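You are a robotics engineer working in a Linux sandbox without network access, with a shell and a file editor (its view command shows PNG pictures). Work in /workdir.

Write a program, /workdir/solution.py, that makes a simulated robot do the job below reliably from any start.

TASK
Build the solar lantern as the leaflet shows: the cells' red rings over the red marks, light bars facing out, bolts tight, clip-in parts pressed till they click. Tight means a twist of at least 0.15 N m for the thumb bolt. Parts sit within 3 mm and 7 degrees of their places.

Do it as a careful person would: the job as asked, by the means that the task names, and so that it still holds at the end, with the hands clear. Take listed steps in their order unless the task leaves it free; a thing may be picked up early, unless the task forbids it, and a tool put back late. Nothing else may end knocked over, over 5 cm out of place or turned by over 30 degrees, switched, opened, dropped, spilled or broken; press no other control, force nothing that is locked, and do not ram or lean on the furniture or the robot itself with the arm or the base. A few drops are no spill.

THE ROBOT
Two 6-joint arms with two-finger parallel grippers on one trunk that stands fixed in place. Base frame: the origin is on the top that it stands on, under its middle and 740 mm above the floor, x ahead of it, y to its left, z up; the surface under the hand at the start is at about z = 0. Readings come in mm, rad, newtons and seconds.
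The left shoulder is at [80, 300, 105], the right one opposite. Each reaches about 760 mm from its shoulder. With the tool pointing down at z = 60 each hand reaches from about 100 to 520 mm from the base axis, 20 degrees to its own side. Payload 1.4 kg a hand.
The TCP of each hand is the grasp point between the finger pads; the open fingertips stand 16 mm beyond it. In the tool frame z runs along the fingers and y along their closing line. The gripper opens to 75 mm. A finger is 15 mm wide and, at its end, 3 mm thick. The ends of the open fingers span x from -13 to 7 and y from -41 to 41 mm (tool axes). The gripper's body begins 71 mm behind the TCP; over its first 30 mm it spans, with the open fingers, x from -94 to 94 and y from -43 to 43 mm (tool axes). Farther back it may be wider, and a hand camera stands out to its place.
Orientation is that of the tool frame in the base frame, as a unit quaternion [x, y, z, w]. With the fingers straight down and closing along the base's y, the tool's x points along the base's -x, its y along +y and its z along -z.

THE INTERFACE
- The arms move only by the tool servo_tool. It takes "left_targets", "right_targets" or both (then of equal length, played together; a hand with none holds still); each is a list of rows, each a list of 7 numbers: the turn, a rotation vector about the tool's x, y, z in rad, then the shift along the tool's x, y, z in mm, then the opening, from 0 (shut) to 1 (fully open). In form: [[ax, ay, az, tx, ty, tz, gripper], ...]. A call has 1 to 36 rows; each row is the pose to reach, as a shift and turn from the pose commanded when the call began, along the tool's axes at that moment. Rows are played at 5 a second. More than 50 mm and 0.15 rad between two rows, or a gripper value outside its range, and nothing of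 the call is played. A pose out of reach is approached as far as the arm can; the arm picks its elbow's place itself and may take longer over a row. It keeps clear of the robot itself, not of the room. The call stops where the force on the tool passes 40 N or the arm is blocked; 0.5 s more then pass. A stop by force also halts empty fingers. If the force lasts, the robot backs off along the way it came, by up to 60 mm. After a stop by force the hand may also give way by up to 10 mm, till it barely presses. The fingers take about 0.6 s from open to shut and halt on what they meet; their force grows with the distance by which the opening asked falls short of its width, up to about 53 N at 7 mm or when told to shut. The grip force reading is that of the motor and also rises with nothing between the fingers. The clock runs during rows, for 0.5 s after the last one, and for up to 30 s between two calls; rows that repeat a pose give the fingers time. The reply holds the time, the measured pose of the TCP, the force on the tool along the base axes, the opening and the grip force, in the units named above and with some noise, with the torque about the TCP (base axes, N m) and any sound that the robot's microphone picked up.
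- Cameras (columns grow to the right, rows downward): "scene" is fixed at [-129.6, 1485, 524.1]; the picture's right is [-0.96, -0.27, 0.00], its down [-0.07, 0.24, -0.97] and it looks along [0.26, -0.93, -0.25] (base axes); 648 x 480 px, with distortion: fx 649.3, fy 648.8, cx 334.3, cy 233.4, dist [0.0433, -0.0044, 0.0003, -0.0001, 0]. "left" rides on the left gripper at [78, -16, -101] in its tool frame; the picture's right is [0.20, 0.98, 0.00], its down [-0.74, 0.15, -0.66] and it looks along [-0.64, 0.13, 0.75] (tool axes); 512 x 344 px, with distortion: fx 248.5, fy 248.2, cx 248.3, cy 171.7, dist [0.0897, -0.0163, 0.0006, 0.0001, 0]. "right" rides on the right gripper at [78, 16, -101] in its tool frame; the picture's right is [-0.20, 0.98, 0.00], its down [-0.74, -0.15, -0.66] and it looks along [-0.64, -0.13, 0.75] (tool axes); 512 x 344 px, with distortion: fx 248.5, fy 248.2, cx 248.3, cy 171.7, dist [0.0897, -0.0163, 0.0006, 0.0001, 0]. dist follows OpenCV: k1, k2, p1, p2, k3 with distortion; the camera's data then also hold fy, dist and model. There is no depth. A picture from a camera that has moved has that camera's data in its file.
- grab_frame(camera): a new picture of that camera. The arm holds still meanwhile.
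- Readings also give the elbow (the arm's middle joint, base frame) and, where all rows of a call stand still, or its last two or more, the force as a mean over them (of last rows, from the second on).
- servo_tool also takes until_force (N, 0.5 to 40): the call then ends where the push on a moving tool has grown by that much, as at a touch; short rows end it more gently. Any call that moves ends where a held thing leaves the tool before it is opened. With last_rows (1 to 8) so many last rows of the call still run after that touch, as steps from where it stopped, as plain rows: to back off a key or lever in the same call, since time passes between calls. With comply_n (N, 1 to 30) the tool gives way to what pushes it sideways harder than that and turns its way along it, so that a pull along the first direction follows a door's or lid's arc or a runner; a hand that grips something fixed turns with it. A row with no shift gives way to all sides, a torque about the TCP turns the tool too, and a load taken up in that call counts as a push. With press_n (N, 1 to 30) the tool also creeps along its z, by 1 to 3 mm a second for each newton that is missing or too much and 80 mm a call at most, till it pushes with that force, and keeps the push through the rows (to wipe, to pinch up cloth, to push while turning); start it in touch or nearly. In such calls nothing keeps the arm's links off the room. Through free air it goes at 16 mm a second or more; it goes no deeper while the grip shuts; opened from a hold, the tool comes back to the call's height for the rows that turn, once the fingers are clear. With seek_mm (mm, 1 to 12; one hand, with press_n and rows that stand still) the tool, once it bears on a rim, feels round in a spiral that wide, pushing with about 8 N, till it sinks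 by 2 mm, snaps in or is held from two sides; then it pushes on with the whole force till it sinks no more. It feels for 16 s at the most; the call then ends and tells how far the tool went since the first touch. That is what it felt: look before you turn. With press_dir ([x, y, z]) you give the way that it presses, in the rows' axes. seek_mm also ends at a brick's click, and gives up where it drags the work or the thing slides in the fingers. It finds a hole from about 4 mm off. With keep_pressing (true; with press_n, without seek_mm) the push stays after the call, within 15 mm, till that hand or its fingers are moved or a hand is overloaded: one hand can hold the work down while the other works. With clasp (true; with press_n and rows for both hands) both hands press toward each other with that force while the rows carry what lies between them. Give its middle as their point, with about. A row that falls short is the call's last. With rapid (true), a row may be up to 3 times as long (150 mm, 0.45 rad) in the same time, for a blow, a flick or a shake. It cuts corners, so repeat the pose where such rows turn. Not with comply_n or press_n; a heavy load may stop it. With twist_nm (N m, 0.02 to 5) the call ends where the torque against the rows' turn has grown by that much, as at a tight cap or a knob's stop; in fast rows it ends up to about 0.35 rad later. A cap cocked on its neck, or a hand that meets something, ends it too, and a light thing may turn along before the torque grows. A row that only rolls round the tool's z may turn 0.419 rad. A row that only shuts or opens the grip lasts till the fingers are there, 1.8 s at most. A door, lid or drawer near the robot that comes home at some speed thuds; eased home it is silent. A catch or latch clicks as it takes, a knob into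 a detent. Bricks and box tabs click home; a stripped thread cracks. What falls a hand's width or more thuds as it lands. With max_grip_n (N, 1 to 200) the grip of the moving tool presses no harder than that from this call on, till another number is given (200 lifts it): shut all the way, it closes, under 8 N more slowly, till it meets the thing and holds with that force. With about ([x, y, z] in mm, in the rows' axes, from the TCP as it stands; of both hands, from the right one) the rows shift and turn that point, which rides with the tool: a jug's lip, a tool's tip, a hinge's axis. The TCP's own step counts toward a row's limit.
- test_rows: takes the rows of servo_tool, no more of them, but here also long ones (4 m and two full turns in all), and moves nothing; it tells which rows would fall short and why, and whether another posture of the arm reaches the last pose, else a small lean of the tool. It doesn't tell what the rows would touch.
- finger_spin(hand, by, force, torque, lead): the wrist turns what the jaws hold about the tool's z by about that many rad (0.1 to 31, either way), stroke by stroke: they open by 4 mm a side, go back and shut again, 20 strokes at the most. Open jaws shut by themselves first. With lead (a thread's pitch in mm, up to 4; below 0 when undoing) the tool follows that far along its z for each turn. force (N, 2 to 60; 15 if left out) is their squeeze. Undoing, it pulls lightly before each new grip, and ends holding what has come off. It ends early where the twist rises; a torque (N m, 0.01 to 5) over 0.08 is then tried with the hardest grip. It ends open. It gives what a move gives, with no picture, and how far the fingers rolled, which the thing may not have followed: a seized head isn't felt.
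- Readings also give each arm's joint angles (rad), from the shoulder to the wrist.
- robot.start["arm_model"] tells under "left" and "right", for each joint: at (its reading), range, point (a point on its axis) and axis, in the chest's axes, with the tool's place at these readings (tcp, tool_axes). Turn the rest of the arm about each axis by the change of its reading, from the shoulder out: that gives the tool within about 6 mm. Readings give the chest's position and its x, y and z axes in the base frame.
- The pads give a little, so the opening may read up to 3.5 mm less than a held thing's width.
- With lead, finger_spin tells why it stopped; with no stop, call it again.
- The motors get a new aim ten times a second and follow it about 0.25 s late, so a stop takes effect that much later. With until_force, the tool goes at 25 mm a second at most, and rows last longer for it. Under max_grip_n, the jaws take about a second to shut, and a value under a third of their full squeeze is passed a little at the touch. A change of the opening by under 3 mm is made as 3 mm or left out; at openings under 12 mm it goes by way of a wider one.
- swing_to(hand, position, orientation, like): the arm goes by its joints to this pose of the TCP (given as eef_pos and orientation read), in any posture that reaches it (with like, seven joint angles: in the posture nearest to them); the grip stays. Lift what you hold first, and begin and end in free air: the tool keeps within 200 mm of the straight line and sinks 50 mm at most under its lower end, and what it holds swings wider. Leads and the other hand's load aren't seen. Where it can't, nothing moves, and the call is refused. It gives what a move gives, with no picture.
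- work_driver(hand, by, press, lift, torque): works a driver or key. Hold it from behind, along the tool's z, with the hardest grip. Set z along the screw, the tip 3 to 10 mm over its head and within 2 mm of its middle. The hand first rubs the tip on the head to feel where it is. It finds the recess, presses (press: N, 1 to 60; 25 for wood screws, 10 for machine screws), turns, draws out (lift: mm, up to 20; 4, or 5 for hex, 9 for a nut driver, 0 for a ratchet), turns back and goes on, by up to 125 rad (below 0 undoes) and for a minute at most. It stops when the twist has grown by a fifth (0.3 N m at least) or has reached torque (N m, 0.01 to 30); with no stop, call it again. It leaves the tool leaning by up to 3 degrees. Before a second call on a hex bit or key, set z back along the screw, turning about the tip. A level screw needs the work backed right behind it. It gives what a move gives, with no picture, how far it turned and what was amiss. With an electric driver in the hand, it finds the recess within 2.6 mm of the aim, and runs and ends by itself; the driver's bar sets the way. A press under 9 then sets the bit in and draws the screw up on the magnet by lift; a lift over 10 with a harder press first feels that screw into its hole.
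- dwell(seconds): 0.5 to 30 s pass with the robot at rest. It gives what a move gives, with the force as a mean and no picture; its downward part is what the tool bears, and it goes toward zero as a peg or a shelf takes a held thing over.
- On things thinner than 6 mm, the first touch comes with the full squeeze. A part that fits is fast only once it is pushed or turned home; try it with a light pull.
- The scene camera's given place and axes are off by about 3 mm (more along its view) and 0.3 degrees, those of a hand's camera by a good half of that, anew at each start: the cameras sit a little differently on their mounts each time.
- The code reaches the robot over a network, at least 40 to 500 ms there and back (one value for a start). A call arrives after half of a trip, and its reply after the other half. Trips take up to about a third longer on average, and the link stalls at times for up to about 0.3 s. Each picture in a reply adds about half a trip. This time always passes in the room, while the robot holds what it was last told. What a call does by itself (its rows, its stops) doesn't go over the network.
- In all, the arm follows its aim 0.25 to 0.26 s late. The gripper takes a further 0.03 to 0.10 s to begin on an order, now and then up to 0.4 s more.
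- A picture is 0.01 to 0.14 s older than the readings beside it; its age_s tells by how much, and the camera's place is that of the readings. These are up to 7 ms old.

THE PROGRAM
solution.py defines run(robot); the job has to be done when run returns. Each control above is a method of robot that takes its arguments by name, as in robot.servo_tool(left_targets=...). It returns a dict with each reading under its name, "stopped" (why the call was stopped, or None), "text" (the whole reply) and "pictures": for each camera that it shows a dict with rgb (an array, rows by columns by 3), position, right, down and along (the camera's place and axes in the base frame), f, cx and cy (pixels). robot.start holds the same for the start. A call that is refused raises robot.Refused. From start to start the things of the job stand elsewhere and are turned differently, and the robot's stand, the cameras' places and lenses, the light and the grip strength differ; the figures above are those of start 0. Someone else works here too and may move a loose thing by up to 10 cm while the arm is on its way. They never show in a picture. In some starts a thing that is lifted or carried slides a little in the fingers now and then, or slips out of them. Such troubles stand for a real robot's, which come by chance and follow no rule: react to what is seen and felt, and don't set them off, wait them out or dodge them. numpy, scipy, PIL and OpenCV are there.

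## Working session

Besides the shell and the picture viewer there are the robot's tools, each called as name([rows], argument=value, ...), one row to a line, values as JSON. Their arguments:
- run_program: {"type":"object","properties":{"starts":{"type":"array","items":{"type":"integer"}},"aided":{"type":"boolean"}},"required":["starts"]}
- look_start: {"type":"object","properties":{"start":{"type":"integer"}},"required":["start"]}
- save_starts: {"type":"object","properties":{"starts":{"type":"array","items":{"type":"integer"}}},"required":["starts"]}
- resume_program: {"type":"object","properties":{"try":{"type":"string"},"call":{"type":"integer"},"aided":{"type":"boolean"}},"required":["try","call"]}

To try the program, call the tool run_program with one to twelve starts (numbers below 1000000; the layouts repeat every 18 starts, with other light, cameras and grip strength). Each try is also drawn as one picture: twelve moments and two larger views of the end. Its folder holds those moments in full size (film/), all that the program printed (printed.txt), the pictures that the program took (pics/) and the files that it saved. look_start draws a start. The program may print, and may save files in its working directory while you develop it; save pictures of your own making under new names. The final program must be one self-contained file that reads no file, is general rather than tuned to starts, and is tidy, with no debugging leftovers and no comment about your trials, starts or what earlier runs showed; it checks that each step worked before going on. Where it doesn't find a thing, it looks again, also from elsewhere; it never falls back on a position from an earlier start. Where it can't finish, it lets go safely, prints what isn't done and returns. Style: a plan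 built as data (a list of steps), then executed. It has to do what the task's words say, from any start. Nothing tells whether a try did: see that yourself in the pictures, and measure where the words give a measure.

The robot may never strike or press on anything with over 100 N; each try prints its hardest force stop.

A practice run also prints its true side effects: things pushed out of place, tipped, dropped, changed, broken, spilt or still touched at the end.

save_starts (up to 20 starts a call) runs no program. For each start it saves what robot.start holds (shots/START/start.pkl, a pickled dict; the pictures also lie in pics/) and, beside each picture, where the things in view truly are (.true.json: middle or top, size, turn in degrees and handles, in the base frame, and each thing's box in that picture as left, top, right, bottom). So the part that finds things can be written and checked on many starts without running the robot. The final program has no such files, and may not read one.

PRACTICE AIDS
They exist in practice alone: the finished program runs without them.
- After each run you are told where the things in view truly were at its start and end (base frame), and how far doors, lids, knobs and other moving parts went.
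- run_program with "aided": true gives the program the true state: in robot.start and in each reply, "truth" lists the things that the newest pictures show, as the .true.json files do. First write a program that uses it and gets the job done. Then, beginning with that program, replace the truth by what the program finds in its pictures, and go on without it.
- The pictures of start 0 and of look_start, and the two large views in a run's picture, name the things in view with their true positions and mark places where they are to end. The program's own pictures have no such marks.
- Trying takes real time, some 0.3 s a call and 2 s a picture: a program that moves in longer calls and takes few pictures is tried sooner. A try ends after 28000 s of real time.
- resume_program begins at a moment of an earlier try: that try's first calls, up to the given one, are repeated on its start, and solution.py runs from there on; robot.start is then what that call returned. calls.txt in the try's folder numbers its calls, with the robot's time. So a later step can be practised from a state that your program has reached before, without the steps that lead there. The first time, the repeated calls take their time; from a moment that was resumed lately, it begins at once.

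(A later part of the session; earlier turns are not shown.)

```bash
cd /workdir && cat src/65_grasps.py
```

```text
# ---------------------------------------------------------------- where and how a part is gripped

Pinch = namedtuple('Pinch', 'at axis width cost pitch', defaults=(0.0, 6))
PINCHES = {
    'foot': [Pinch((x, 0, 7), EY, 56, abs(x) / 20) for x in (-30, 0, 30)],
    'cell': [Pinch((0, 0, 3.5), EX, 65), Pinch((0, 0, 0), EY, 18.4, 2)],
    'board': [Pinch((0, 0, 7.5), EX, 13), Pinch((0, 0, 7.5), EY, 13, 0.5)],
    'deck': [Pinch((x, 0, 11), EY, 56, abs(x) / 12) for x in (-25, 0, 25)],
    'stopper': [Pinch((0, 0, 10), EY, 20, pitch=3), Pinch((0, 0, 10), EX, 12, pitch=12)],
    'knob': [Pinch((0, 0, 9), EY, 15.4)],
    'core': [Pinch((0, 0, z), EY, 29.4) for z in (20, 29)],
    'bar': [Pinch((0, 0, z), axis, width, cost + (47 - z) / 25) for z in (30, 39, 47)
            for axis, width, cost in ((EX, 12, 0), (EY, 3, 1))] + [Pinch((0, 0, 14), EX, 12, 1.5)],
    'globe': [Pinch((0, 0, z), EY, 49.2) for z in (42, 60)],
    'disc': [Pinch((0, 0, 13), EY, 49)],
    'pillar': [Pinch((0, 0, z), EY, 14) for z in (45, 60, 75)],
    'roof': [Pinch((x, 0, 8), EY, 56, abs(x) / 12) for x in (-25, 0, 25)],
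    'bolt': [Pinch((0, 0, 134), EY, 22)] + [Pinch((0, 0, z), EY, 5, 1.5) for z in (60, 85, 110)],
    'panel': [Pinch((0, 0, 2), EY, 44), Pinch((0, 0, 2), EX, 66, 1)],
    'handle': [Pinch((0, 0, 35), EZ, 9.5), Pinch((0, 0, 35), EY, 12.2)]
              + [Pinch((x, 0, 18), EX, 11.4, 2) for x in (-41.5, 41.5)],
}
PAD = np.array([(x, 0, z) for z in np.arange(-12.5, TIP, 1.5) for x in np.arange(-19, 7, 1.5)
                if x > np.interp(-z, -FINGER[:, 0], FINGER[:, 1])])
HAND_EYE = np.array([78.0, 0.0, -101.0])  # about where a hand has its camera, which cannot follow a flat part edge-on
Grasps = namedtuple('Grasps', 'tool at width back cost')
Option = namedtuple('Option', 'cost tool opening extra')
Move = namedtuple('Move', 'cost arm hold width back pick place')


def twins_of(kind):
    """The turns that leave a part as it is."""
    return spin(2, np.arange(0, 360, 360 / (LOOKS[kind].turns or 24)) * DEG)


def some_twins(kind):
    return twins_of(kind)[::1 if LOOKS[kind].turns else 3]


def nearest_twin(kind, place, like):
    """Of those turns, the one that makes a part's pose most like another."""
    wanted = place[:3, :3].T @ like[:3, :3]
    return max(twins_of(kind), key=lambda twin: np.trace(twin[:3, :3].T @ wanted))


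@functools.cache
def grasps_of(kind):
    """Tool poses in a part's frame. Each has the place and width of its grip, and how far to back off to be clear."""
    shape, found = SHAPES[kind], []
    hands = {pinch.width: hand_balls(1, pinch.width + 4) for pinch in PINCHES[kind]}
    leans = [(pinch, angle) for pinch in PINCHES[kind] for angle in range(0, 360, pinch.pitch)]
    reaches = (1.5, 3, 5, 9, 15) + (0.4,) * (kind in FACES)
    for (pinch, angle), reach in itertools.product(leans, reaches):
        across = EZ if pinch.axis[2] == 0 else EY
        along = -turn(pinch.axis * angle * DEG) @ across
        for way in (1, -1) if LOOKS[kind].turns % 2 else (1,):
            tool = pose(np.c_[np.cross(way * pinch.axis, along), way * pinch.axis, along], pinch.at - along * (TIP - reach))
            balls = carried(tool, hands[pinch.width])
            gaps = shape.distance(balls[:, :3]) - balls[:, 3]
            if (gaps < np.where(balls[:, 3] > 15, 2, 0.5)).any():
                continue
            sides = [shape.distance(apply(tool, PAD + side * EY * (pinch.width / 2 - 0.7))) < 0 for side in (-1, 1)]
            touched = PAD[sides[0] & sides[1]]
            if len(touched) < 6:
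                continue
            local = apply(inv(tool), shape.skin)
            between = local[(np.abs(local[:, 1]) < pinch.width / 2 + 8) & (np.abs(local[:, 0] + 5) < 22), 2]
            back = TIP + 14 - max(np.r_[between, TIP - reach].min(), -35)
            cost = pinch.cost + 9 / np.sqrt(touched.var(0).sum()) + 1.5 / np.clip(reach, 0.7, 7) + 0.5 * (1 + along[2])
            if kind in FACES and abs(unit(apply(tool, HAND_EYE) - shape.middle) @ FACES[kind]) < 0.36:
                cost += 2.5
            found.append((tool, pinch.at, pinch.width, back, cost + 1.5 * max(1.9 - gaps.min(), 0)))
    return Grasps(*map(np.array, zip(*found)))


def reach_costs(arm, *stages):
    """The cost of an arm's passing through tool poses; infinite where it cannot."""
    room = np.min([joint_room(arm.joints_for(tools)) for tools in np.broadcast_arrays(*stages)], 0)
    return np.where(room > 0.005, 0.03 / (np.abs(room) + 0.012), np.inf)


def gap_costs(gaps, least):
    return np.where(gaps > least, 2.5 / (np.maximum(gaps - least, 0) + 1), np.inf)


def raised(tools, heights):
    out = tools + np.zeros(np.shape(heights) + (1, 1))
    out[..., 2, 3] += heights
    return out


def backed(tools, lengths):
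    out = tools.copy()
    out[..., :3, 3] -= tools[..., :3, 2] * np.asarray(lengths)[..., None]
    return out


class Pick:
    """The ways of taking a part from where it lies. Extra is the skew of the fingers against its faces.

    Ways that are like those of the moves already tried cost more."""

    def __init__(self, room, kind, place, lift, tried=()):
        self.room, self.lift = Room(room.clutter, room.scene + [(SHAPES[kind], place)]), lift
        self.without, self.tried = room, tried
        self.sunk = 2.2 * (kind in FACES)  # the fingers' ends may bear on what a flat part lies on
        self.twins = place @ twins_of(kind)
        pliant = LOOKS[kind].turns and lift < 33  # a part that stands deep in a holder would jam in it if it were turned
        self.extras = np.array([0, 8, -8, 16, -16] if pliant else [0])

    def survey(self, arm, grasps):
        """Tool poses and their costs without regard to collisions, by grasp, twin and extra."""
        pivots = np.array([shift(*apply(inv(tool), at)) for tool, at in zip(grasps.tool, grasps.at)])[:, None]
        skewed = grasps.tool[:, None] @ pivots @ spin(0, self.extras * DEG) @ np.linalg.inv(pivots)
        tools = self.twins[:, None] @ skewed[:, None]
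        costs = np.full(tools.shape[:3], np.inf)
        rows = (tools[..., 2, 2] < 0.2) & (tools[..., 2, 3] > 3)
        backs = np.broadcast_to(grasps.back[:, None, None], rows.shape)[rows]
        costs[rows] = reach_costs(arm, tools[rows], backed(tools[rows], backs), raised(tools[rows], self.lift))
        repeats = sum(np.exp(8 * ((tools * move.pick.tool)[..., :3, :3].sum((-1, -2)) - 3)) for move in self.tried if move.arm is arm)
        return tools, costs + np.where(repeats < 2.2, 3 * repeats, np.inf) + np.abs(self.extras) / 3 + (1 + tools[..., 2, 2])

    def check(self, arm, tools, widths, backs, _):
        """The costs of collisions and the openings to use."""
        costs, openings = np.full(len(tools), np.inf), widths.copy()
        joints = arm.joints_for(raised(tools, self.sunk))
        shut = self.without.arm_gaps(arm, joints, widths + 2)
        for slack, price in ((18, 0), (11, 0.5), (6, 2)):
            rows = np.flatnonzero((costs > price + 0.8) & (shut >= 0))
            if not len(rows):
                break
            wide = np.minimum(widths[rows] + slack, FULL_OPENING)
            trial = price + gap_costs(self.room.arm_gaps(arm, joints[rows], wide), 0.8)
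            if self.sunk:  # they must not come down beside a ledge and close on that
                trial[(shut[rows] < 3) & (self.without.arm_gaps(arm, joints[rows], wide + 6) > shut[rows] + 0.5)] = np.inf
            better = trial < costs[rows]
            costs[rows], openings[rows] = np.minimum(trial, costs[rows]), np.where(better, wide, openings[rows])
        for share in (0.5, 1):
            for room, stage, wide in ((self.room, backed(tools, share * backs), openings),
                                      (self.without, raised(tools, share * self.lift), widths)):
                rows = np.flatnonzero(np.isfinite(costs))
                if len(rows):
                    costs[rows] += 0.4 * gap_costs(room.arm_gaps(arm, arm.joints_for(stage[rows]), wide[rows]), 0.8)
        return costs, openings


class Place:
    """The ways of lowering a part to one of some goals. Extra is the height over the goal at which it is let go."""

    def __init__(self, room, kind, goals, hover, drop):
        self.room, self.hover, self.kind = room, hover, kind
        self.twins = (np.array(goals)[:, None] @ twins_of(kind)).reshape(-1, 4, 4)
        self.extras = np.unique(np.linspace(0, drop, 4))

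    def survey(self, arm, grasps):
        seated = self.twins @ grasps.tool[:, None]
        tools = raised(seated[:, :, None], self.extras)
        costs = np.full(tools.shape[:3], np.inf)
        rows = (seated[..., 2, 2] < 0.2) & (seated[..., 2, 3] > -self.extras[-1])
        backs = np.broadcast_to(grasps.back[:, None], rows.shape)[rows]
        lowest = tools[rows][:, len(self.extras) // 2]
        costs[rows] = reach_costs(arm, raised(seated[rows], self.hover), lowest, backed(lowest, backs))[:, None]
        return tools, costs + 2 * self.extras / max(self.extras[-1], 1) + 2 * (1 + tools[..., 2, 2])

    def check(self, arm, tools, widths, backs, extras):
        costs, openings = np.full(len(tools), np.inf), widths.copy()
        widest = np.maximum(widths, 22 * (self.kind == 'bolt'))
        for slack, price in ((12, 0), (6, 0.5), (3.5, 1.5)):
            rows = np.flatnonzero(costs > price + 0.8)
            wide = np.minimum(widest[rows] + slack, FULL_OPENING)
            trial = price + gap_costs(self.room.arm_gaps(arm, arm.joints_for(tools[rows]), wide), 0.5) if len(rows) else 0
            better = trial < costs[rows]
            costs[rows], openings[rows] = np.minimum(trial, costs[rows]), np.where(better, wide, openings[rows])
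        rows = np.flatnonzero(np.isfinite(costs))
        if len(rows):
            gaps = self.room.arm_gaps(arm, arm.joints_for(tools[rows]), np.maximum(widths[rows] - 2, 0))
            costs[rows] += 1.2 * np.maximum(2.5 - gaps, 0)
        for share in (0.5, 1):
            for stage, wide in ((backed(tools, share * backs), openings), (raised(tools, share * (self.hover - extras)), widths)):
                rows = np.flatnonzero(np.isfinite(costs))
                if len(rows):
                    joints = np.nan_to_num(arm.joints_for(stage[rows]))
                    costs[rows] += 0.4 * gap_costs(self.room.arm_gaps(arm, joints, wide[rows]), 0.5)
        return costs, openings


def best_options(end, arm, grasps, rows, tools, costs, most=12):
    """For each of some grasps, its best way at one end of a move."""
    flat = costs[rows].reshape(len(rows), -1)
    chosen = [(k, column) for k, line in enumerate(flat)
              for column in spread_over(np.argsort(line)[:np.isfinite(line).sum()], most)]
    which, columns = np.array(chosen).T
    tools = tools[rows].reshape(len(rows), -1, 4, 4)[which, columns]
    extras = end.extras[columns % len(end.extras)]
    more, openings = end.check(arm, tools, grasps.width[rows][which], grasps.back[rows][which], extras)
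    options = [Option(*values) for values in zip(flat[which, columns] + more, tools, openings, extras)]
    return [min((option for option, owner in zip(options, which) if owner == k), key=lambda option: option.cost)
            for k in range(len(rows))]


def spread_over(values, most):
    return values[np.unique(np.linspace(0, len(values) - 1, most).astype(int))]


def cheap_rows(costs, most):
    """The rows of the least costs, and a spread of the other finite ones."""
    rows = np.argsort(costs)[:np.isfinite(costs).sum()]
    return np.r_[rows[:most // 4], spread_over(rows[most // 4:], most - most // 4)] if len(rows) > most else rows


def some_grasps(kind, most=800):
    grasps = grasps_of(kind)
    rows = np.random.default_rng(0).permutation(len(grasps.cost))[:most]
    return Grasps(*[column[rows] for column in grasps])


def end_costs(end, arm, grasps):
    """The cost of each grasp at one end of a move."""
    tools, costs = end.survey(arm, grasps)
    totals = costs.min((1, 2))
    rows = np.flatnonzero(np.isfinite(totals))
    if len(rows):
        totals[rows] = [option.cost for option in best_options(end, arm, grasps, rows, tools, costs, 4)]
    return totals


def spot_costs(arm, kind, grasps, costs, spots, seat, scene, hover, drop=0):
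    """For each spot, the least cost of a grasp on a part that sits in a scene there. The grasps have their own costs."""
    local = raised(seat @ some_twins(kind) @ grasps.tool[:, None], drop)
    which, twin = np.nonzero(np.isfinite(costs)[:, None] & (local[..., 2, 2] < 0.2))
    if not len(which):
        return np.full(len(spots), np.inf)
    local = local[which, twin]
    gaps = Room(None, scene).gaps(carried(local, hand_balls(arm.sign, grasps.width[which] + 6)))
    costs = costs[which] + gap_costs(gaps, 0.9) + 2 * (1 + local[:, 2, 2])
    rows = cheap_rows(costs, 100)
    tools = spots[:, None] @ local[rows]
    backs = backed(tools, grasps.back[which[rows]])
    reach = reach_costs(arm, tools, raised(tools, hover - drop), backs) + 4 * gap_costs(trunk_gaps(arm, backs), 10)
    return (costs[rows] + reach).min(1, initial=np.inf)


def plan_move(arms, grasps, pick, place, limit=np.inf):
    """The cheapest way for an arm to take a part and to put it down; either end may be None."""
    best = None
    for arm in arms:
        surveys = [end and end.survey(arm, grasps) for end in (pick, place)]
        bounds = grasps.cost + sum(survey[1].min((1, 2)) + 0.5 for survey in surveys if survey)
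        order = np.argsort(bounds)
        for first in range(0, len(order), 16):
            rows = order[first:first + 16]
            rows = rows[bounds[rows] < limit - 0.3]
            if not len(rows):
                break
            totals, ends = grasps.cost[rows], []
            for end, survey in zip((pick, place), surveys):
                options = np.full(len(rows), None)
                open_rows = np.flatnonzero(totals < limit)
                if end and len(open_rows):
                    for k, option in zip(open_rows, best_options(end, arm, grasps, rows[open_rows], *survey)):
                        options[k] = option
                        totals[k] += option.cost
                ends.append(options)
            k = np.argmin(totals)
            if totals[k] < limit:
                limit, row = totals[k], rows[k]
                best = Move(limit, arm, grasps.tool[row], grasps.width[row], grasps.back[row], ends[0][k], ends[1][k])
    return best


def plan_poke(room, arm, point):
    """The best tool pose for pressing down on a point with the shut fingers: cost, arm, pose and the touching spot."""
    heading, lean, side = np.meshgrid(np.arange(0, 360, 15), np.arange(-60, 61, 10), (0, 12, -12, 24, -24))
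    tools = (spin(2, heading * DEG) @ spin(1, lean * DEG) @ spin(0, side * DEG) @ DOWN).reshape(-1, 4, 4)
    tips = np.c_[0.5 - 5.5 * np.tanh(12 * tools[:, 2, 0]), -2.6 * np.tanh(12 * tools[:, 2, 1]), np.full(len(tools), TIP)]
    tools[:, :3, 3] = point - np.einsum('nij,nj->ni', tools[:, :3, :3], tips)
    costs = reach_costs(arm, tools, raised(tools, 14)) + 8 * (1 + tools[:, 2, 2]) + np.abs(side.ravel()) / 12
    rows = np.argsort(costs)[:min(150, np.isfinite(costs).sum())]
    if not len(rows):
        return np.inf, arm, DOWN, None
    costs = costs[rows] + gap_costs(room.arm_gaps(arm, arm.joints_for(raised(tools[rows], 6)), 0.0), 3)
    best = rows[np.argmin(costs)]
    return costs.min(), arm, tools[best], tips[best]
```

```bash
cd /workdir && cat src/85_build.py; cat src/80_plan.py src/90_run.py
```

```text
# ---------------------------------------------------------------- the build

CORE_PLAY = spread_of(0.08, 0.08, 0, 0.15, 0.15, 0.8)
TALL_KINDS = ('bar', 'pillar', 'bolt', 'handle')  # they cannot be left standing on the bench


class Builder(Hands):
    def __init__(self, robot):
        super().__init__(robot)
        self.foot = self.one('foot')
        self.placed = {'foot': (self.foot, UPRIGHT)}
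        self.setbacks, self.begun = Counter(), {}

    def lose(self, thing):
        super().lose(thing)
        self.placed = {name: entry for name, entry in self.placed.items() if entry[0] is not thing or thing is self.foot}

    def seat_of(self, step):
        """A cell is turned so that its ring comes over the mark in its pocket."""
        turned = step.kind == 'cell' and any(x < CELL_X and y == step.seat[1, 3] for x, y in self.marks)
        return step.seat @ HALF_TURN if turned else step.seat

    def goal(self, step):
        host, seat = self.placed[step.host]
        return host.pose() @ inv(seat) @ self.seat_of(step)

    def anchors(self, step):
        names = dict.fromkeys(['foot', 'deck', 'roof', step.host])
        return [self.placed[name][0] for name in names if name in self.placed and self.placed[name][0].kind != 'bolt']

    def see_lantern(self, view, step):
        """Follows the lantern by the parts of it that matter for a step."""
        self.foot.loosen(level_doubt(self.foot.pose(), 0.6, 0.02, 0.02, 0.5))
        anchors = self.anchors(step)
        if anchors[-1].kind == 'core':
            anchors[-1].loosen(CORE_PLAY)
        before = view.scene(self.foot, [thing for thing in self.things if self.root_of(thing) is not self.foot])[1:]
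        plain = any(view.shows(apply(thing.pose(), thing.shape.skin), before).mean() > 0.6 for thing in anchors)
        for shaken in (0, 1):
            self.foot.loosen(shaken * level_doubt(self.foot.pose(), 6, 0.02, 0.02, 5))
            scores = [score for thing in anchors for score in [self.eyes.observe(view, thing, 0.42)] if score is not None]
            if not plain or max(scores, default=1) > 0.42:
                return
        self.lose(self.foot)
        raise Setback('the lantern is not where it was')

    def rate_sites(self, steps):
        """Poses for the foot, with the costs of doing the steps there."""
        lantern = self.family(self.foot)
        places = [(x, y) for x in range(150, 431, 28) for y in range(-180, 331, 34)]
        sites, costs = free_spots(self.room(*lantern), self.foot.shape, UPRIGHT, places, range(0, 360, 20))
        keep = np.argsort(costs + norm(sites[:, :2, 3] - (230, 0)) / 40)[:360]
        sites, costs = np.r_[[self.foot.pose()], sites[keep]], np.r_[0, costs[keep]]
        spans = cdist(sites[:, :2, 3], [arm.base[:2, 3] for arm in self.arms])
        costs += (np.maximum(200 - spans, 0) / 4 + np.maximum(spans - 520, 0) / 12).sum(1)
        scene = [(thing.shape, inv(self.foot.pose()) @ thing.pose()) for thing in lantern]
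        gone = list(lantern)
        for step in (step for step in steps if isinstance(step, Step)):
            part = next((thing for thing in self.things if thing.kind == step.kind and thing not in gone), None)
            gone.append(part)
            if part.known and step.kind not in ('knob', 'core', 'globe', 'disc', 'pillar'):
                grasps, least = some_grasps(step.kind), np.inf
                pick = Pick(self.room(*gone), step.kind, part.pose(), self.lift_of(part))
                for arm in self.arms:
                    picks = end_costs(pick, arm, grasps)
                    if step.kind in ('stopper', 'handle'):
                        rest = lying(part.shape, LAYS.get(step.kind, part.looks.rests)[0])
                        picks = np.minimum(picks, REGRASP + table_grasps(arm, step.kind, grasps, rest))
                    if step.kind != 'stopper':
                        picks = np.minimum(picks, HANDOVER)
                    least = np.minimum(least, spot_costs(arm, step.kind, grasps, grasps.cost + picks, sites, self.seat_of(step),
                                                         scene, step.entry + 12, min(step.drop, 16)))
                costs = costs + np.minimum(least, 40)
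            scene = scene + [(part.shape, step.seat)]
        return sites, costs

    def set_down(self, part, goal):
        """Moves a part to another place on the bench."""
        place = Place(self.room(*self.family(part)), part.kind, [goal], 22, 0)
        move = plan_move(self.arms, grasps_of(part.kind), self.pick_of(part), place)
        if not move:
            return False
        self.take(part, move)
        self.lay_down(move)
        return True

    def lay_down(self, move):
        arm, part = move.arm, move.arm.held
        goal = move.place.tool @ inv(move.hold)
        goal = goal @ nearest_twin(part.kind, goal, move.place.tool @ part.local)
        if not self.travel(arm, arm.joints_for(raised(goal @ inv(part.local), 22))):
            raise Setback(f'no way to lay the {part.kind} down')
        self.see_held(self.snap(arm), part)
        arm.slide_to(raised(goal @ inv(part.local), 4), 6)
        arm.slide_to(raised(goal @ inv(part.local), -1.5), 2, free=False)
        part.lay(settled(part.shape, part.pose()), 2, 3)
        part.tried = []
        self.let_go(arm, move.place.opening, move.back)
        self.see_lying(self.snap(arm), part)

    def put_aside(self, arm):
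        """Lays what a hand holds on a free spot of the bench, in a way that its grip allows."""
        part, room = arm.held, self.room(*self.family(arm.held))
        ways = [*LAYS.get(part.kind, ()), *part.looks.rests, UPRIGHT]
        for (clear, drop), way in itertools.product(((18, 0), (10, 6), (6, 24)), ways + [way @ HALF_TURN for way in ways]):
            lay = lying(part.shape, way)
            frames, costs = free_spots(room, part.shape, lay, SPARE_PLACES, range(0, 360, 30), clear)
            rows = np.argsort(costs + norm(frames[:, :2, 3] - arm.base[:2, 3] - (260, 0)) / 150)
            for batch in np.array_split(frames[rows[:240]], 4) if len(rows) > 4 else ():
                move = self.plan_held(arm, Place(room, part.kind, batch @ lay, 22 + drop, drop))
                if move:
                    return self.lay_down(move)
        raise Trouble(f'there is no place to put the {part.kind} down')

    def free_hands(self):
        for arm in self.arms:
            if arm.held:
                self.put_aside(arm)

    def stand_foot(self, steps):
        self.free_hands()
        if self.shove(self.foot):
            raise Setback('the foot had to be pushed')
        sites, costs = self.rate_sites(steps)
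        costs[0] -= 4
        for row in np.argsort(costs)[:12]:
            if row == 0 or self.set_down(self.foot, sites[row]):
                return

    def relay(self, part, step, direct):
        """Lays a part down elsewhere or on another face, so that a hand can take it the way that its step needs.

        If that cannot be done directly, the part is first laid where more grasps are possible."""
        grasps = some_grasps(part.kind)
        pick, place = self.pick_of(part), self.place_of(step, part)
        picks, places = (np.array([grasps.cost + end_costs(end, arm, grasps) for arm in self.arms]) for end in (pick, place))
        lays = [lying(part.shape, way) for way in LAYS.get(part.kind, part.looks.rests[:1])]
        if direct:
            return any(self.set_down(part, goal) for goal in self.waystations(part, grasps, lays, picks, places, place))
        onward = np.full(len(grasps.cost), np.inf)
        for lay in lays:
            last = table_grasps(self.arms[0], part.kind, grasps, settled(part.shape, lay)) + places.min(0)
            onward = np.minimum(onward, table_grasps(self.arms[0], part.kind, grasps, lay) + last.min())
        now = settled(part.shape, pose(part.pose()[:3, :3]))
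        onward[np.isfinite(picks).any(0)] = np.inf
        return any(self.set_down(part, goal) for goal in self.waystations(part, grasps, [now], picks, [grasps.cost + onward] * 2))

    def waystations(self, part, grasps, lays, picks, places, place=None):
        """Poses on the bench that suit both the grasps that bring a part and those that take it on, the best first."""
        room, options = self.room(part), []
        for number, lay in enumerate(lays):
            frames, costs = free_spots(room, part.shape, lay, SPARE_PLACES, range(0, 360, 30), 18)
            rows = np.argsort(costs + norm(frames[:, :2, 3] - part.middle()[:2]) / 300)[:360]
            frames, costs = frames[rows], costs[rows] + number ** 2
            for end, way in ((picks, lay), (places, settled(part.shape, lay))):
                costs += np.min([spot_costs(arm, part.kind, grasps, own, frames, way, [], 22)
                                 for arm, own in zip(self.arms, end)], 0)
            options += [(cost, frame @ lay) for cost, frame in zip(costs, frames) if np.isfinite(cost)]
        for _, goal in sorted(options, key=lambda option: option[0])[:40]:
            pick = Pick(room, part.kind, settled(part.shape, goal), 22)
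            onward = grasps._replace(cost=np.min(places, 0))
            if plan_move(self.arms, onward, pick, place):
                yield goal

    def shove(self, part):
        """Pushes or rakes a part that no hand can take to where one can. Tells whether it did."""
        room, grasps = self.room(part), some_grasps(part.kind)
        if part.parent or plan_move(self.arms, grasps, self.pick_of(part), None):
            return False
        for start, stroke, goal in shoves(part.shape, part.pose()):
            cost, arm, tool, _ = self.plan_touch(start + EZ)
            tools = raised(tool, 6), shift(*stroke) @ raised(tool, 6)
            if (cost + reach_costs(arm, tools[1]) < np.inf and room.gaps(skin_balls(part.shape, raised(goal, 1))[None], floor=False) > 8
                    and room.arm_gaps(arm, arm.joints_for(np.linspace(*tools, 4)), 0.0).min() > 3
                    and plan_move(self.arms, grasps, Pick(room, part.kind, goal, 22), None, 12)
                    and self.travel(arm, arm.joints_for(raised(tool, 14)), 0)):
                arm.slide_to(tools[0], 3)
                arm.slide_to(tools[1], 5, free=False)
                arm.slide_to(raised(shift(*-4 * unit(stroke)) @ arm.hand.pose(), 30), 8)
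                part.local = goal
                self.lose(part)
                return True
        return False

    def place_of(self, step, part):
        return Place(self.room(part), step.kind, [self.goal(step)], step.entry + 12, step.drop)

    def plan_step(self, step):
        """The best part for a step and the way to bring it; a part that has left its holder comes first."""
        parts = [part for part in self.things if part.kind == step.kind and not part.built]
        if not any(part.known for part in parts) and not any(self.locate(self.root_of(part)) for part in parts):
            raise Trouble(f'the {step.kind} is not to be found')
        parts = [part for part in parts if part.known]
        parts = [part for part in parts if self.root_of(part).kind not in SEATS] or parts
        best = parts[0], None
        for part in parts:
            limit = best[1].cost - 0.5 if best[1] else np.inf
            move = plan_move(self.arms, grasps_of(step.kind), self.pick_of(part), self.place_of(step, part), limit)
            best = (part, move) if move else best
        return best

    def plan_giving(self, part, step):
        """A way to take a part so that it comes to its place by being handed over once, or else twice."""
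        pick, place = self.pick_of(part), self.place_of(step, part)
        gives, takes = ({arm: grasps_for(end, arm, part.kind) for arm in self.arms} for end in (pick, place))
        for twice, arm in itertools.product((False, True), self.arms):
            onward = giving_grasps(arm.other, part.kind, takes[arm]) if twice else takes[arm.other]
            for row, _ in meetings(self.room(part), arm, part.kind, gives[arm], onward)[:3]:
                move = plan_move([arm], Grasps(*[column[[row]] for column in gives[arm]]), pick, None)
                if move:
                    return move
        return None

    def pass_on(self, arm, step):
        """Gets a held part into a grip that suits its step, by handing it over once or twice. Gives the move, or None."""
        part, place = arm.held, self.place_of(step, arm.held)
        move = self.hand_over(arm, grasps_for(place, arm.other, part.kind), place)
        if not move:
            takes = grasps_for(place, arm, part.kind)
            move = self.hand_over(arm, giving_grasps(arm.other, part.kind, takes)) and self.hand_over(arm.other, takes, place)
        return move

    def fetch(self, step):
        """Gets a part for a step into a hand, in a grip that suits the step. Gives the move."""
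        for arm in self.arms:
            if arm.held and arm.held.kind == step.kind:
                arm.chances -= 1
                move = arm.chances >= 0 and self.plan_held(arm, self.place_of(step, arm.held))
                move = move or (step.kind in TALL_KINDS and self.pass_on(arm, step))
                if move:
                    return move
                break
        in_vain = False
        for _ in range(7):
            self.free_hands()
            part, move = self.plan_step(step)
            if move:
                self.take(part, move)
                return move
            if self.relay(part, step, direct=True) or (in_vain and self.relay(part, step, direct=False)):
                continue
            move = self.plan_giving(part, step)
            if move:
                self.take(part, move)
                move = self.pass_on(move.arm, step)
                if move:
                    return move
                in_vain = True
            elif part.tried:
                part.tried = []
            elif not (self.relay(part, step, direct=False) or self.shove(part)):
                break
        raise Trouble(f'no hand can bring the {step.kind} to its place')

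    def do(self, step):
        if isinstance(step, Tighten):
            Screwing(self, step).run()
        elif step.name in self.begun and self.begun[step.name].came_home():
            self.begun.pop(step.name).finish()
        else:
            self.begun[step.name] = Fitting(self, step, self.fetch(step))
            self.begun[step.name].run()

    def recover(self):
        """Looks for whatever has been lost."""
        for thing in self.things:
            if not thing.known and thing.parent is None and not thing.sought:
                self.locate(thing)
                thing.sought = True
        if not self.foot.known and not self.locate(self.foot):
            raise Trouble('the foot is not to be found')

    def attempt(self, name, action, *arguments):
        """Tells whether an action went through without a setback."""
        if self.setbacks[name] > 8:
            raise Trouble(f'{name} failed time after time')
        try:
            self.recover()
            action(*arguments)
        except Setback as setback:
            print(f'{name}: {setback}; trying again', flush=True)
            self.setbacks[name] += 1
            return False
        return True

    def undone(self, plan):
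        return [step for step in plan if step.name not in self.placed]

    def build(self, plan):
        self.survey()
        while not self.attempt('standing the foot', self.stand_foot, plan):
            pass
        while steps := self.undone(plan):
            self.attempt(steps[0].name, self.do, steps[0])

    def stand_back(self):
        """Lays down what the hands still hold, and takes them clear."""
        for arm in self.arms:
            with contextlib.suppress(Setback, Trouble):
                if arm.held:
                    self.put_aside(arm)
        for arm in 2 * self.arms:
            with contextlib.suppress(Setback):
                self.park(arm)
# ---------------------------------------------------------------- the plan

# seat: the part's pose in the foot's frame. entry, clip: the heights over the seat at which it first meets what takes it
# and at which its clip stops it. drop: how far over the seat it may be let go. press: the push that sends it home, in N.
Step = namedtuple('Step', 'name kind host seat entry clip drop press')
# twist: in N m, with room for the joints' friction.
Tighten = namedtuple('Tighten', 'name host twist')
PLAN = [
    Step('first cell', 'cell', 'foot', shift(CELL_X, CELL_YS[0], 14.7), 9, 5, 3, 16),
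    Step('second cell', 'cell', 'foot', shift(CELL_X, CELL_YS[1], 14.7), 9, 5, 3, 16),
    Step('dimmer board', 'board', 'foot', shift(38, 0, 12.2), 3, 0, 1, 8),
    Step('deck', 'deck', 'foot', shift(0, 0, 15), 31, 0, 0, 8),
    Step('port stopper', 'stopper', 'deck', shift(-38, 0, 29.6), 5.8, 2.3, 0, 22),
    Step('dimmer knob', 'knob', 'deck', shift(38, 0, 36.5), 9.7, 2, 0, 22),
    Step('lamp core', 'core', 'deck', shift(0, 0, 39.7), 14.3, 0, 0, 8),
    *[Step(f'light bar {k + 1}', 'bar', 'lamp core', rot_z(90 * k) @ shift(0, -11.05, 44), 33.7, 0, 22, 0) for k in range(4)],
    Step('globe', 'globe', 'deck', shift(0, 0, 35.4), 60.6, 0, 0, 0),
    Step('mirror disc', 'disc', 'globe', shift(0, 0, 100.4), 9, 0, 4, 0),
    *[Step(f'pillar {k + 1}', 'pillar', 'deck', shift(x, 0, 35.4), 7.7, 0, 0, 0) for k, x in enumerate(BOLT_XS)],
    Step('roof', 'roof', 'deck', shift(0, 0, 117.5), 6, 0, 0, 8),
    *[Step(f'thumb bolt {k + 1}', 'bolt', 'roof', shift(x, 0, 12), 121.5, 0, 0, 0) for k, x in enumerate(BOLT_XS)],
    *[Tighten(f'tightening thumb bolt {k}', f'thumb bolt {k}', 0.3) for k in (1, 2)],
    Step('solar panel', 'panel', 'roof', shift(0, 0, 131.9), 1.6, 1, 5, 22),
    Step('handle', 'handle', 'roof', shift(0, 0, 133.5), 7.6, 2, 3, 22),
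]
def run(robot):
    builder = Builder(robot)
    try:
        builder.build(PLAN)
    except (Trouble, Setback, robot.Refused) as trouble:
        print(f'Stopped: {trouble}')
    builder.stand_back()
    undone = [step.name for step in builder.undone(PLAN)]
    print('Not done: ' + ', '.join(undone) if undone else 'The lantern is built.')
```

```bash
cd /workdir && for s in 36 37 39 47; do echo == $s; n=$(grep -n SETBACK runs/030_start$s/dbg.txt | head -1 | cut -d: -f1); sed -n "$((n-9)),$((n+8))p" runs/030_start$s/dbg.txt | cut -c1-230; done; echo; sed -n 240,262p runs/030_start47/dbg.txt | cut -c1-230
```

```text
== 36
142 see r foot 0.70 [0.6 1.3 -0.2 0.1 -0.1 -0.3]; board 0.67
142 misfit [0.35 -0.16]  true [303.0, 32.0, 29.0] yaw 160.0 tilt 0 (belief [309.8 35.3 29. ] 160) on foot [37.9 0.4 29. ]
142 STATE before deck t=488 cpu=96 mb=385
142 take deck left c3.1 w56 | lean 6 x0 o74 c0.8 | lean 6 x0 o68 c0.6 true [415.0, 238.0, 20.0] yaw -84.0 tilt 0 (belief [422.2 241.4 19.8] -85) on foot [-0.9 -230.9  20. ]
144 see l deck 0.59 [-1.1 0.3 0.1 0.  0.3 0.2]
151 see l deck 0.63
151 held w 55.6 true [414.0, 238.0, 40.0] yaw -84.0 tilt 0 (belief [422.3 242.4 40.1] -85) on foot [ 0.1 -230.5  40. ]
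154 see r foot 0.71 [-1.5 0.6 -0.2 -0.1 0.1 -0.6]; deck 0.71 [-2.1 -0.3 -1.3 -0.2 0.2 -0.2]
155 see l deck 0.67 [0.5 0. -6.1 -0.1 1.2 -0.1]
156 SETBACK the deck does not lie in the fingers as planned
156 STATE before deck t=510 cpu=99 mb=385
159 see r foot 0.74; deck 0.71 [-0.2 1.6 -0.3 -0.1 0.6 -0.8]
160 see l deck 0.66
162 see r foot 0.77; deck 0.71
163 see l deck 0.66
163 insert doubt 0.52
169 peck [0. 0.] -> [-0.1 1.3 1.2 0.2 0.3 -0.4] lowest 2.50
169 release [-0.1 1.3 1.2 0.2 0.3 -0.4]
== 37
133 see r foot 0.66 [-1.6 0.8 -0.3 -0.1 -0.2 0.1]; board 0.71 [1.3 -0.4 0.5 0.  0.4 -0.4]
133 misfit [0.06 -0.37]  true [358.0, 43.0, 29.0] yaw 160.0 tilt 0 (belief [363.  36.4 28.8] 161) on foot [37.3 -0.9 29. ]
133 STATE before deck t=482 cpu=100 mb=386
133 take deck left c3.2 w56 | lean 6 x0 o74 c0.8 | lean 6 x0 o68 c0.7 true [423.0, 264.0, 20.0] yaw -80.0 tilt 0 (belief [428.2 256.8 19.8] -80) on foot [47.8 -231.  20. ]
135 see l deck 0.51 [-1.7 0.8 0.3 0.1 0.2 0.2]
143 see l deck 0.65
143 held w 55.6 true [423.0, 264.0, 39.0] yaw -80.0 tilt 0 (belief [428.4 258.  40.6] -80) on foot [47.8 -231.  39. ]
146 see r foot 0.72; deck 0.77 [-2.8 -0.6 -0.6 0.  0.3 -0.1]
147 see l deck 0.70 [0.9 0. -6.3 -0.1 1.5 -0. ]
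148 SETBACK the deck does not lie in the fingers as planned
148 STATE before deck t=504 cpu=103 mb=386
151 see r foot 0.79; deck 0.76
152 see l deck 0.70
154 see r foot 0.76; deck 0.76
155 see l deck 0.69
155 insert doubt 0.61
161 peck [0. 0.] -> [-0.6 0.8 -0. -0.1 0.3 -0.1] lowest 2.50
161 release [-0.6 0.8 -0. -0.1 0.3 -0.1]
== 39
144 see r foot 0.72; board 0.63
144 misfit [0.39 -0.03]  true [321.0, -72.0, 29.0] yaw -40.0 tilt 0 (belief [317.5 -69.4 28.8] -37) on foot [38.3 -0.5 29. ]
144 STATE before deck t=479 cpu=99 mb=382
144 take deck left c3.1 w56 | lean 6 x0 o74 c0.8 | lean 6 x0 o68 c0.7 true [412.0, 170.0, 20.0] yaw -88.0 tilt 0 (belief [408.2 171.8 19.8] -88) on foot [-47.6 243.4 20. ]
147 see l deck 0.74 [-2.  2.1 -0.4 0. -0. -0.1]
153 see l deck 0.64 [1.  0.1 0.8 -0.  0.2 0.1]
153 held w 55.9 true [411.0, 170.0, 40.0] yaw -88.0 tilt 0 (belief [409. 173.7 41.2] -88) on foot [-48.3 242.7 40. ]
156 see r foot 0.72 [1.4 -0.7 0.5 0.1 -0. -0.2]; deck 0.64 [2.2 0.2 -1.7 0.5 -0.2 -0.1]
157 see l deck 0.62 [-0.2 0. -4.8 0.3 -0.7 0. ]
158 SETBACK the deck does not lie in the fingers as planned
158 STATE before deck t=495 cpu=102 mb=382
161 see r foot 0.69 [-0.  1.6 1.3 0.3 -0. -0. ]; deck 0.62
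162 see l deck 0.61
164 see r foot 0.76; deck 0.63
165 see l deck 0.62
165 insert doubt 0.72
171 peck [0. 0.] -> [-0.5 0.7 0.4 0.  0.1 0.2] lowest 2.50
171 release [-0.5 0.7 0.4 0.  0.1 0.2]
== 47
127 see l foot 0.65 [-1.3 -2.5 0.2 0.1 -0.1 0.5]; board 0.71
128 see r foot 0.64 [1.5 1.3 -0.1 0. -0.  0. ]; board 0.64
128 misfit [0.50 0.02]  true [270.0, 28.0, 29.0] yaw 158.0 tilt 0 (belief [253.7 33.1 29.1] 160) on foot [37.3 0.4 29. ]
128 STATE before deck t=465 cpu=96 mb=376
128 take deck left c3.0 w56 | lean 0 x0 o74 c0.8 | lean 0 x0 o68 c0.6 true [422.0, 198.0, 20.0] yaw -90.0 tilt 0 (belief [400.8 208.6 19.8] -88) on foot [-43.6 -212.8  20. ]
130 see l deck 0.55 [-1.1 1.5 -0.1 -0.  0.3 0.2]
139 see l deck 0.58 [1.3 -0.3 -0.3 -0.2 -0.2 -0.1]
139 held w 55.7 true [423.0, 198.0, 39.0] yaw -90.0 tilt 0 (belief [401.8 208.5 40. ] -88) on foot [-44.6 -213.1  39. ]
140 # stopped in row 12 (left hand): the held thing left the tool; the commanded pose is now the measured one
141 SETBACK the deck slipped out of the fingers
141 STATE before deck t=477 cpu=98 mb=376
141 LOCATE deck [357.4 101.3 96.2] true [385.0, 112.0, 20.0] yaw -141.0 tilt 0 (belief [357.4 101.3 96.2] -143) on foot [-39.9 -119.2  20. ]
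144 find deck True true [385.0, 112.0, 20.0] yaw -141.0 tilt 0 (belief [364.9 120.2 19.8] -139) on foot [-39.9 -119.2  20. ] [-0. -0. 1.]
146 find deck True true [385.0, 112.0, 20.0] yaw -141.0 tilt 0 (belief [365.9 122.6 19.8] -139) on foot [-39.9 -119.2  20. ] [0. -0. 1.]
146 take deck left c6.1 w56 | lean 36 x0 o74 c1.3 | lean 36 x0 o68 c0.9 true [385.0, 112.0, 20.0] yaw -141.0 tilt 0 (belief [365.9 122.6 19.8] -139) on foot [-39.9 -119.2  20. ]
148 see l deck 0.44 [0.6 1.8 0.8 0.1 0.2 -0.3]
154 see l deck 0.52
154 held w 55.7 true [383.0, 113.0, 39.0] yaw -141.0 tilt 1 (belief [365.1 123.1 40.8] -139) on foot [-37.7 -119.4  39. ]

440 release [-0.5 -0.6 0.6 -0.1 0.1 0.2]
444 see l deck 0.73; globe 0.88
445 see r foot 0.70 [-0.7 -0.6 0.1 0.  0.  0.1]; deck 0.75; globe 0.86
445 misfit [0.41 0.44]  true [305.0, 14.0, 72.0] yaw -57.0 tilt 0 (belief [288.6 21.3 72.3] 160) on foot [-0.4 0.9 72. ]
445 STATE before mirror disc t=994 cpu=215 mb=376
445 take disc right c5.7 w49 | lean 0 x0 o67 c0.9 | lean 0 x0 o61 c1.4 true [186.0, -317.0, 9.0] yaw -113.0 tilt 0 (belief [177.4 -314.3  8.5] -3) on foot [-7.9 352.6  9. ]
447 see r disc 0.04
447 SETBACK the disc is not where it was
447 STATE before mirror disc t=998 cpu=217 mb=376
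447 LOCATE disc [177.4 -314.3  8.5] true [134.0, -311.0, 9.0] yaw -94.0 tilt 0 (belief [177.4 -314.3  8.5] -3) on foot [42.8 365.6  9. ]
449 find disc True true [134.0, -311.0, 9.0] yaw -94.0 tilt 0 (belief [123.3 -309.   8.5] 0) on foot [42.8 365.6  9. ] [0. 0. 1.]
451 find disc True true [134.0, -311.0, 9.0] yaw -94.0 tilt 0 (belief [124.3 -310.3  8.5] -13) on foot [42.8 365.6  9. ] [0. -0. 1.]
451 relay disc True
451 NO RELAY
451 giving None
451 relay disc True
451 NO RELAY
451 giving None
451 relay disc False
451 NO RELAY
451 shove disc False
451 TROUBLE no hand can bring the disc to its place
453 STATE end t=1256 cpu=375 mb=376
```

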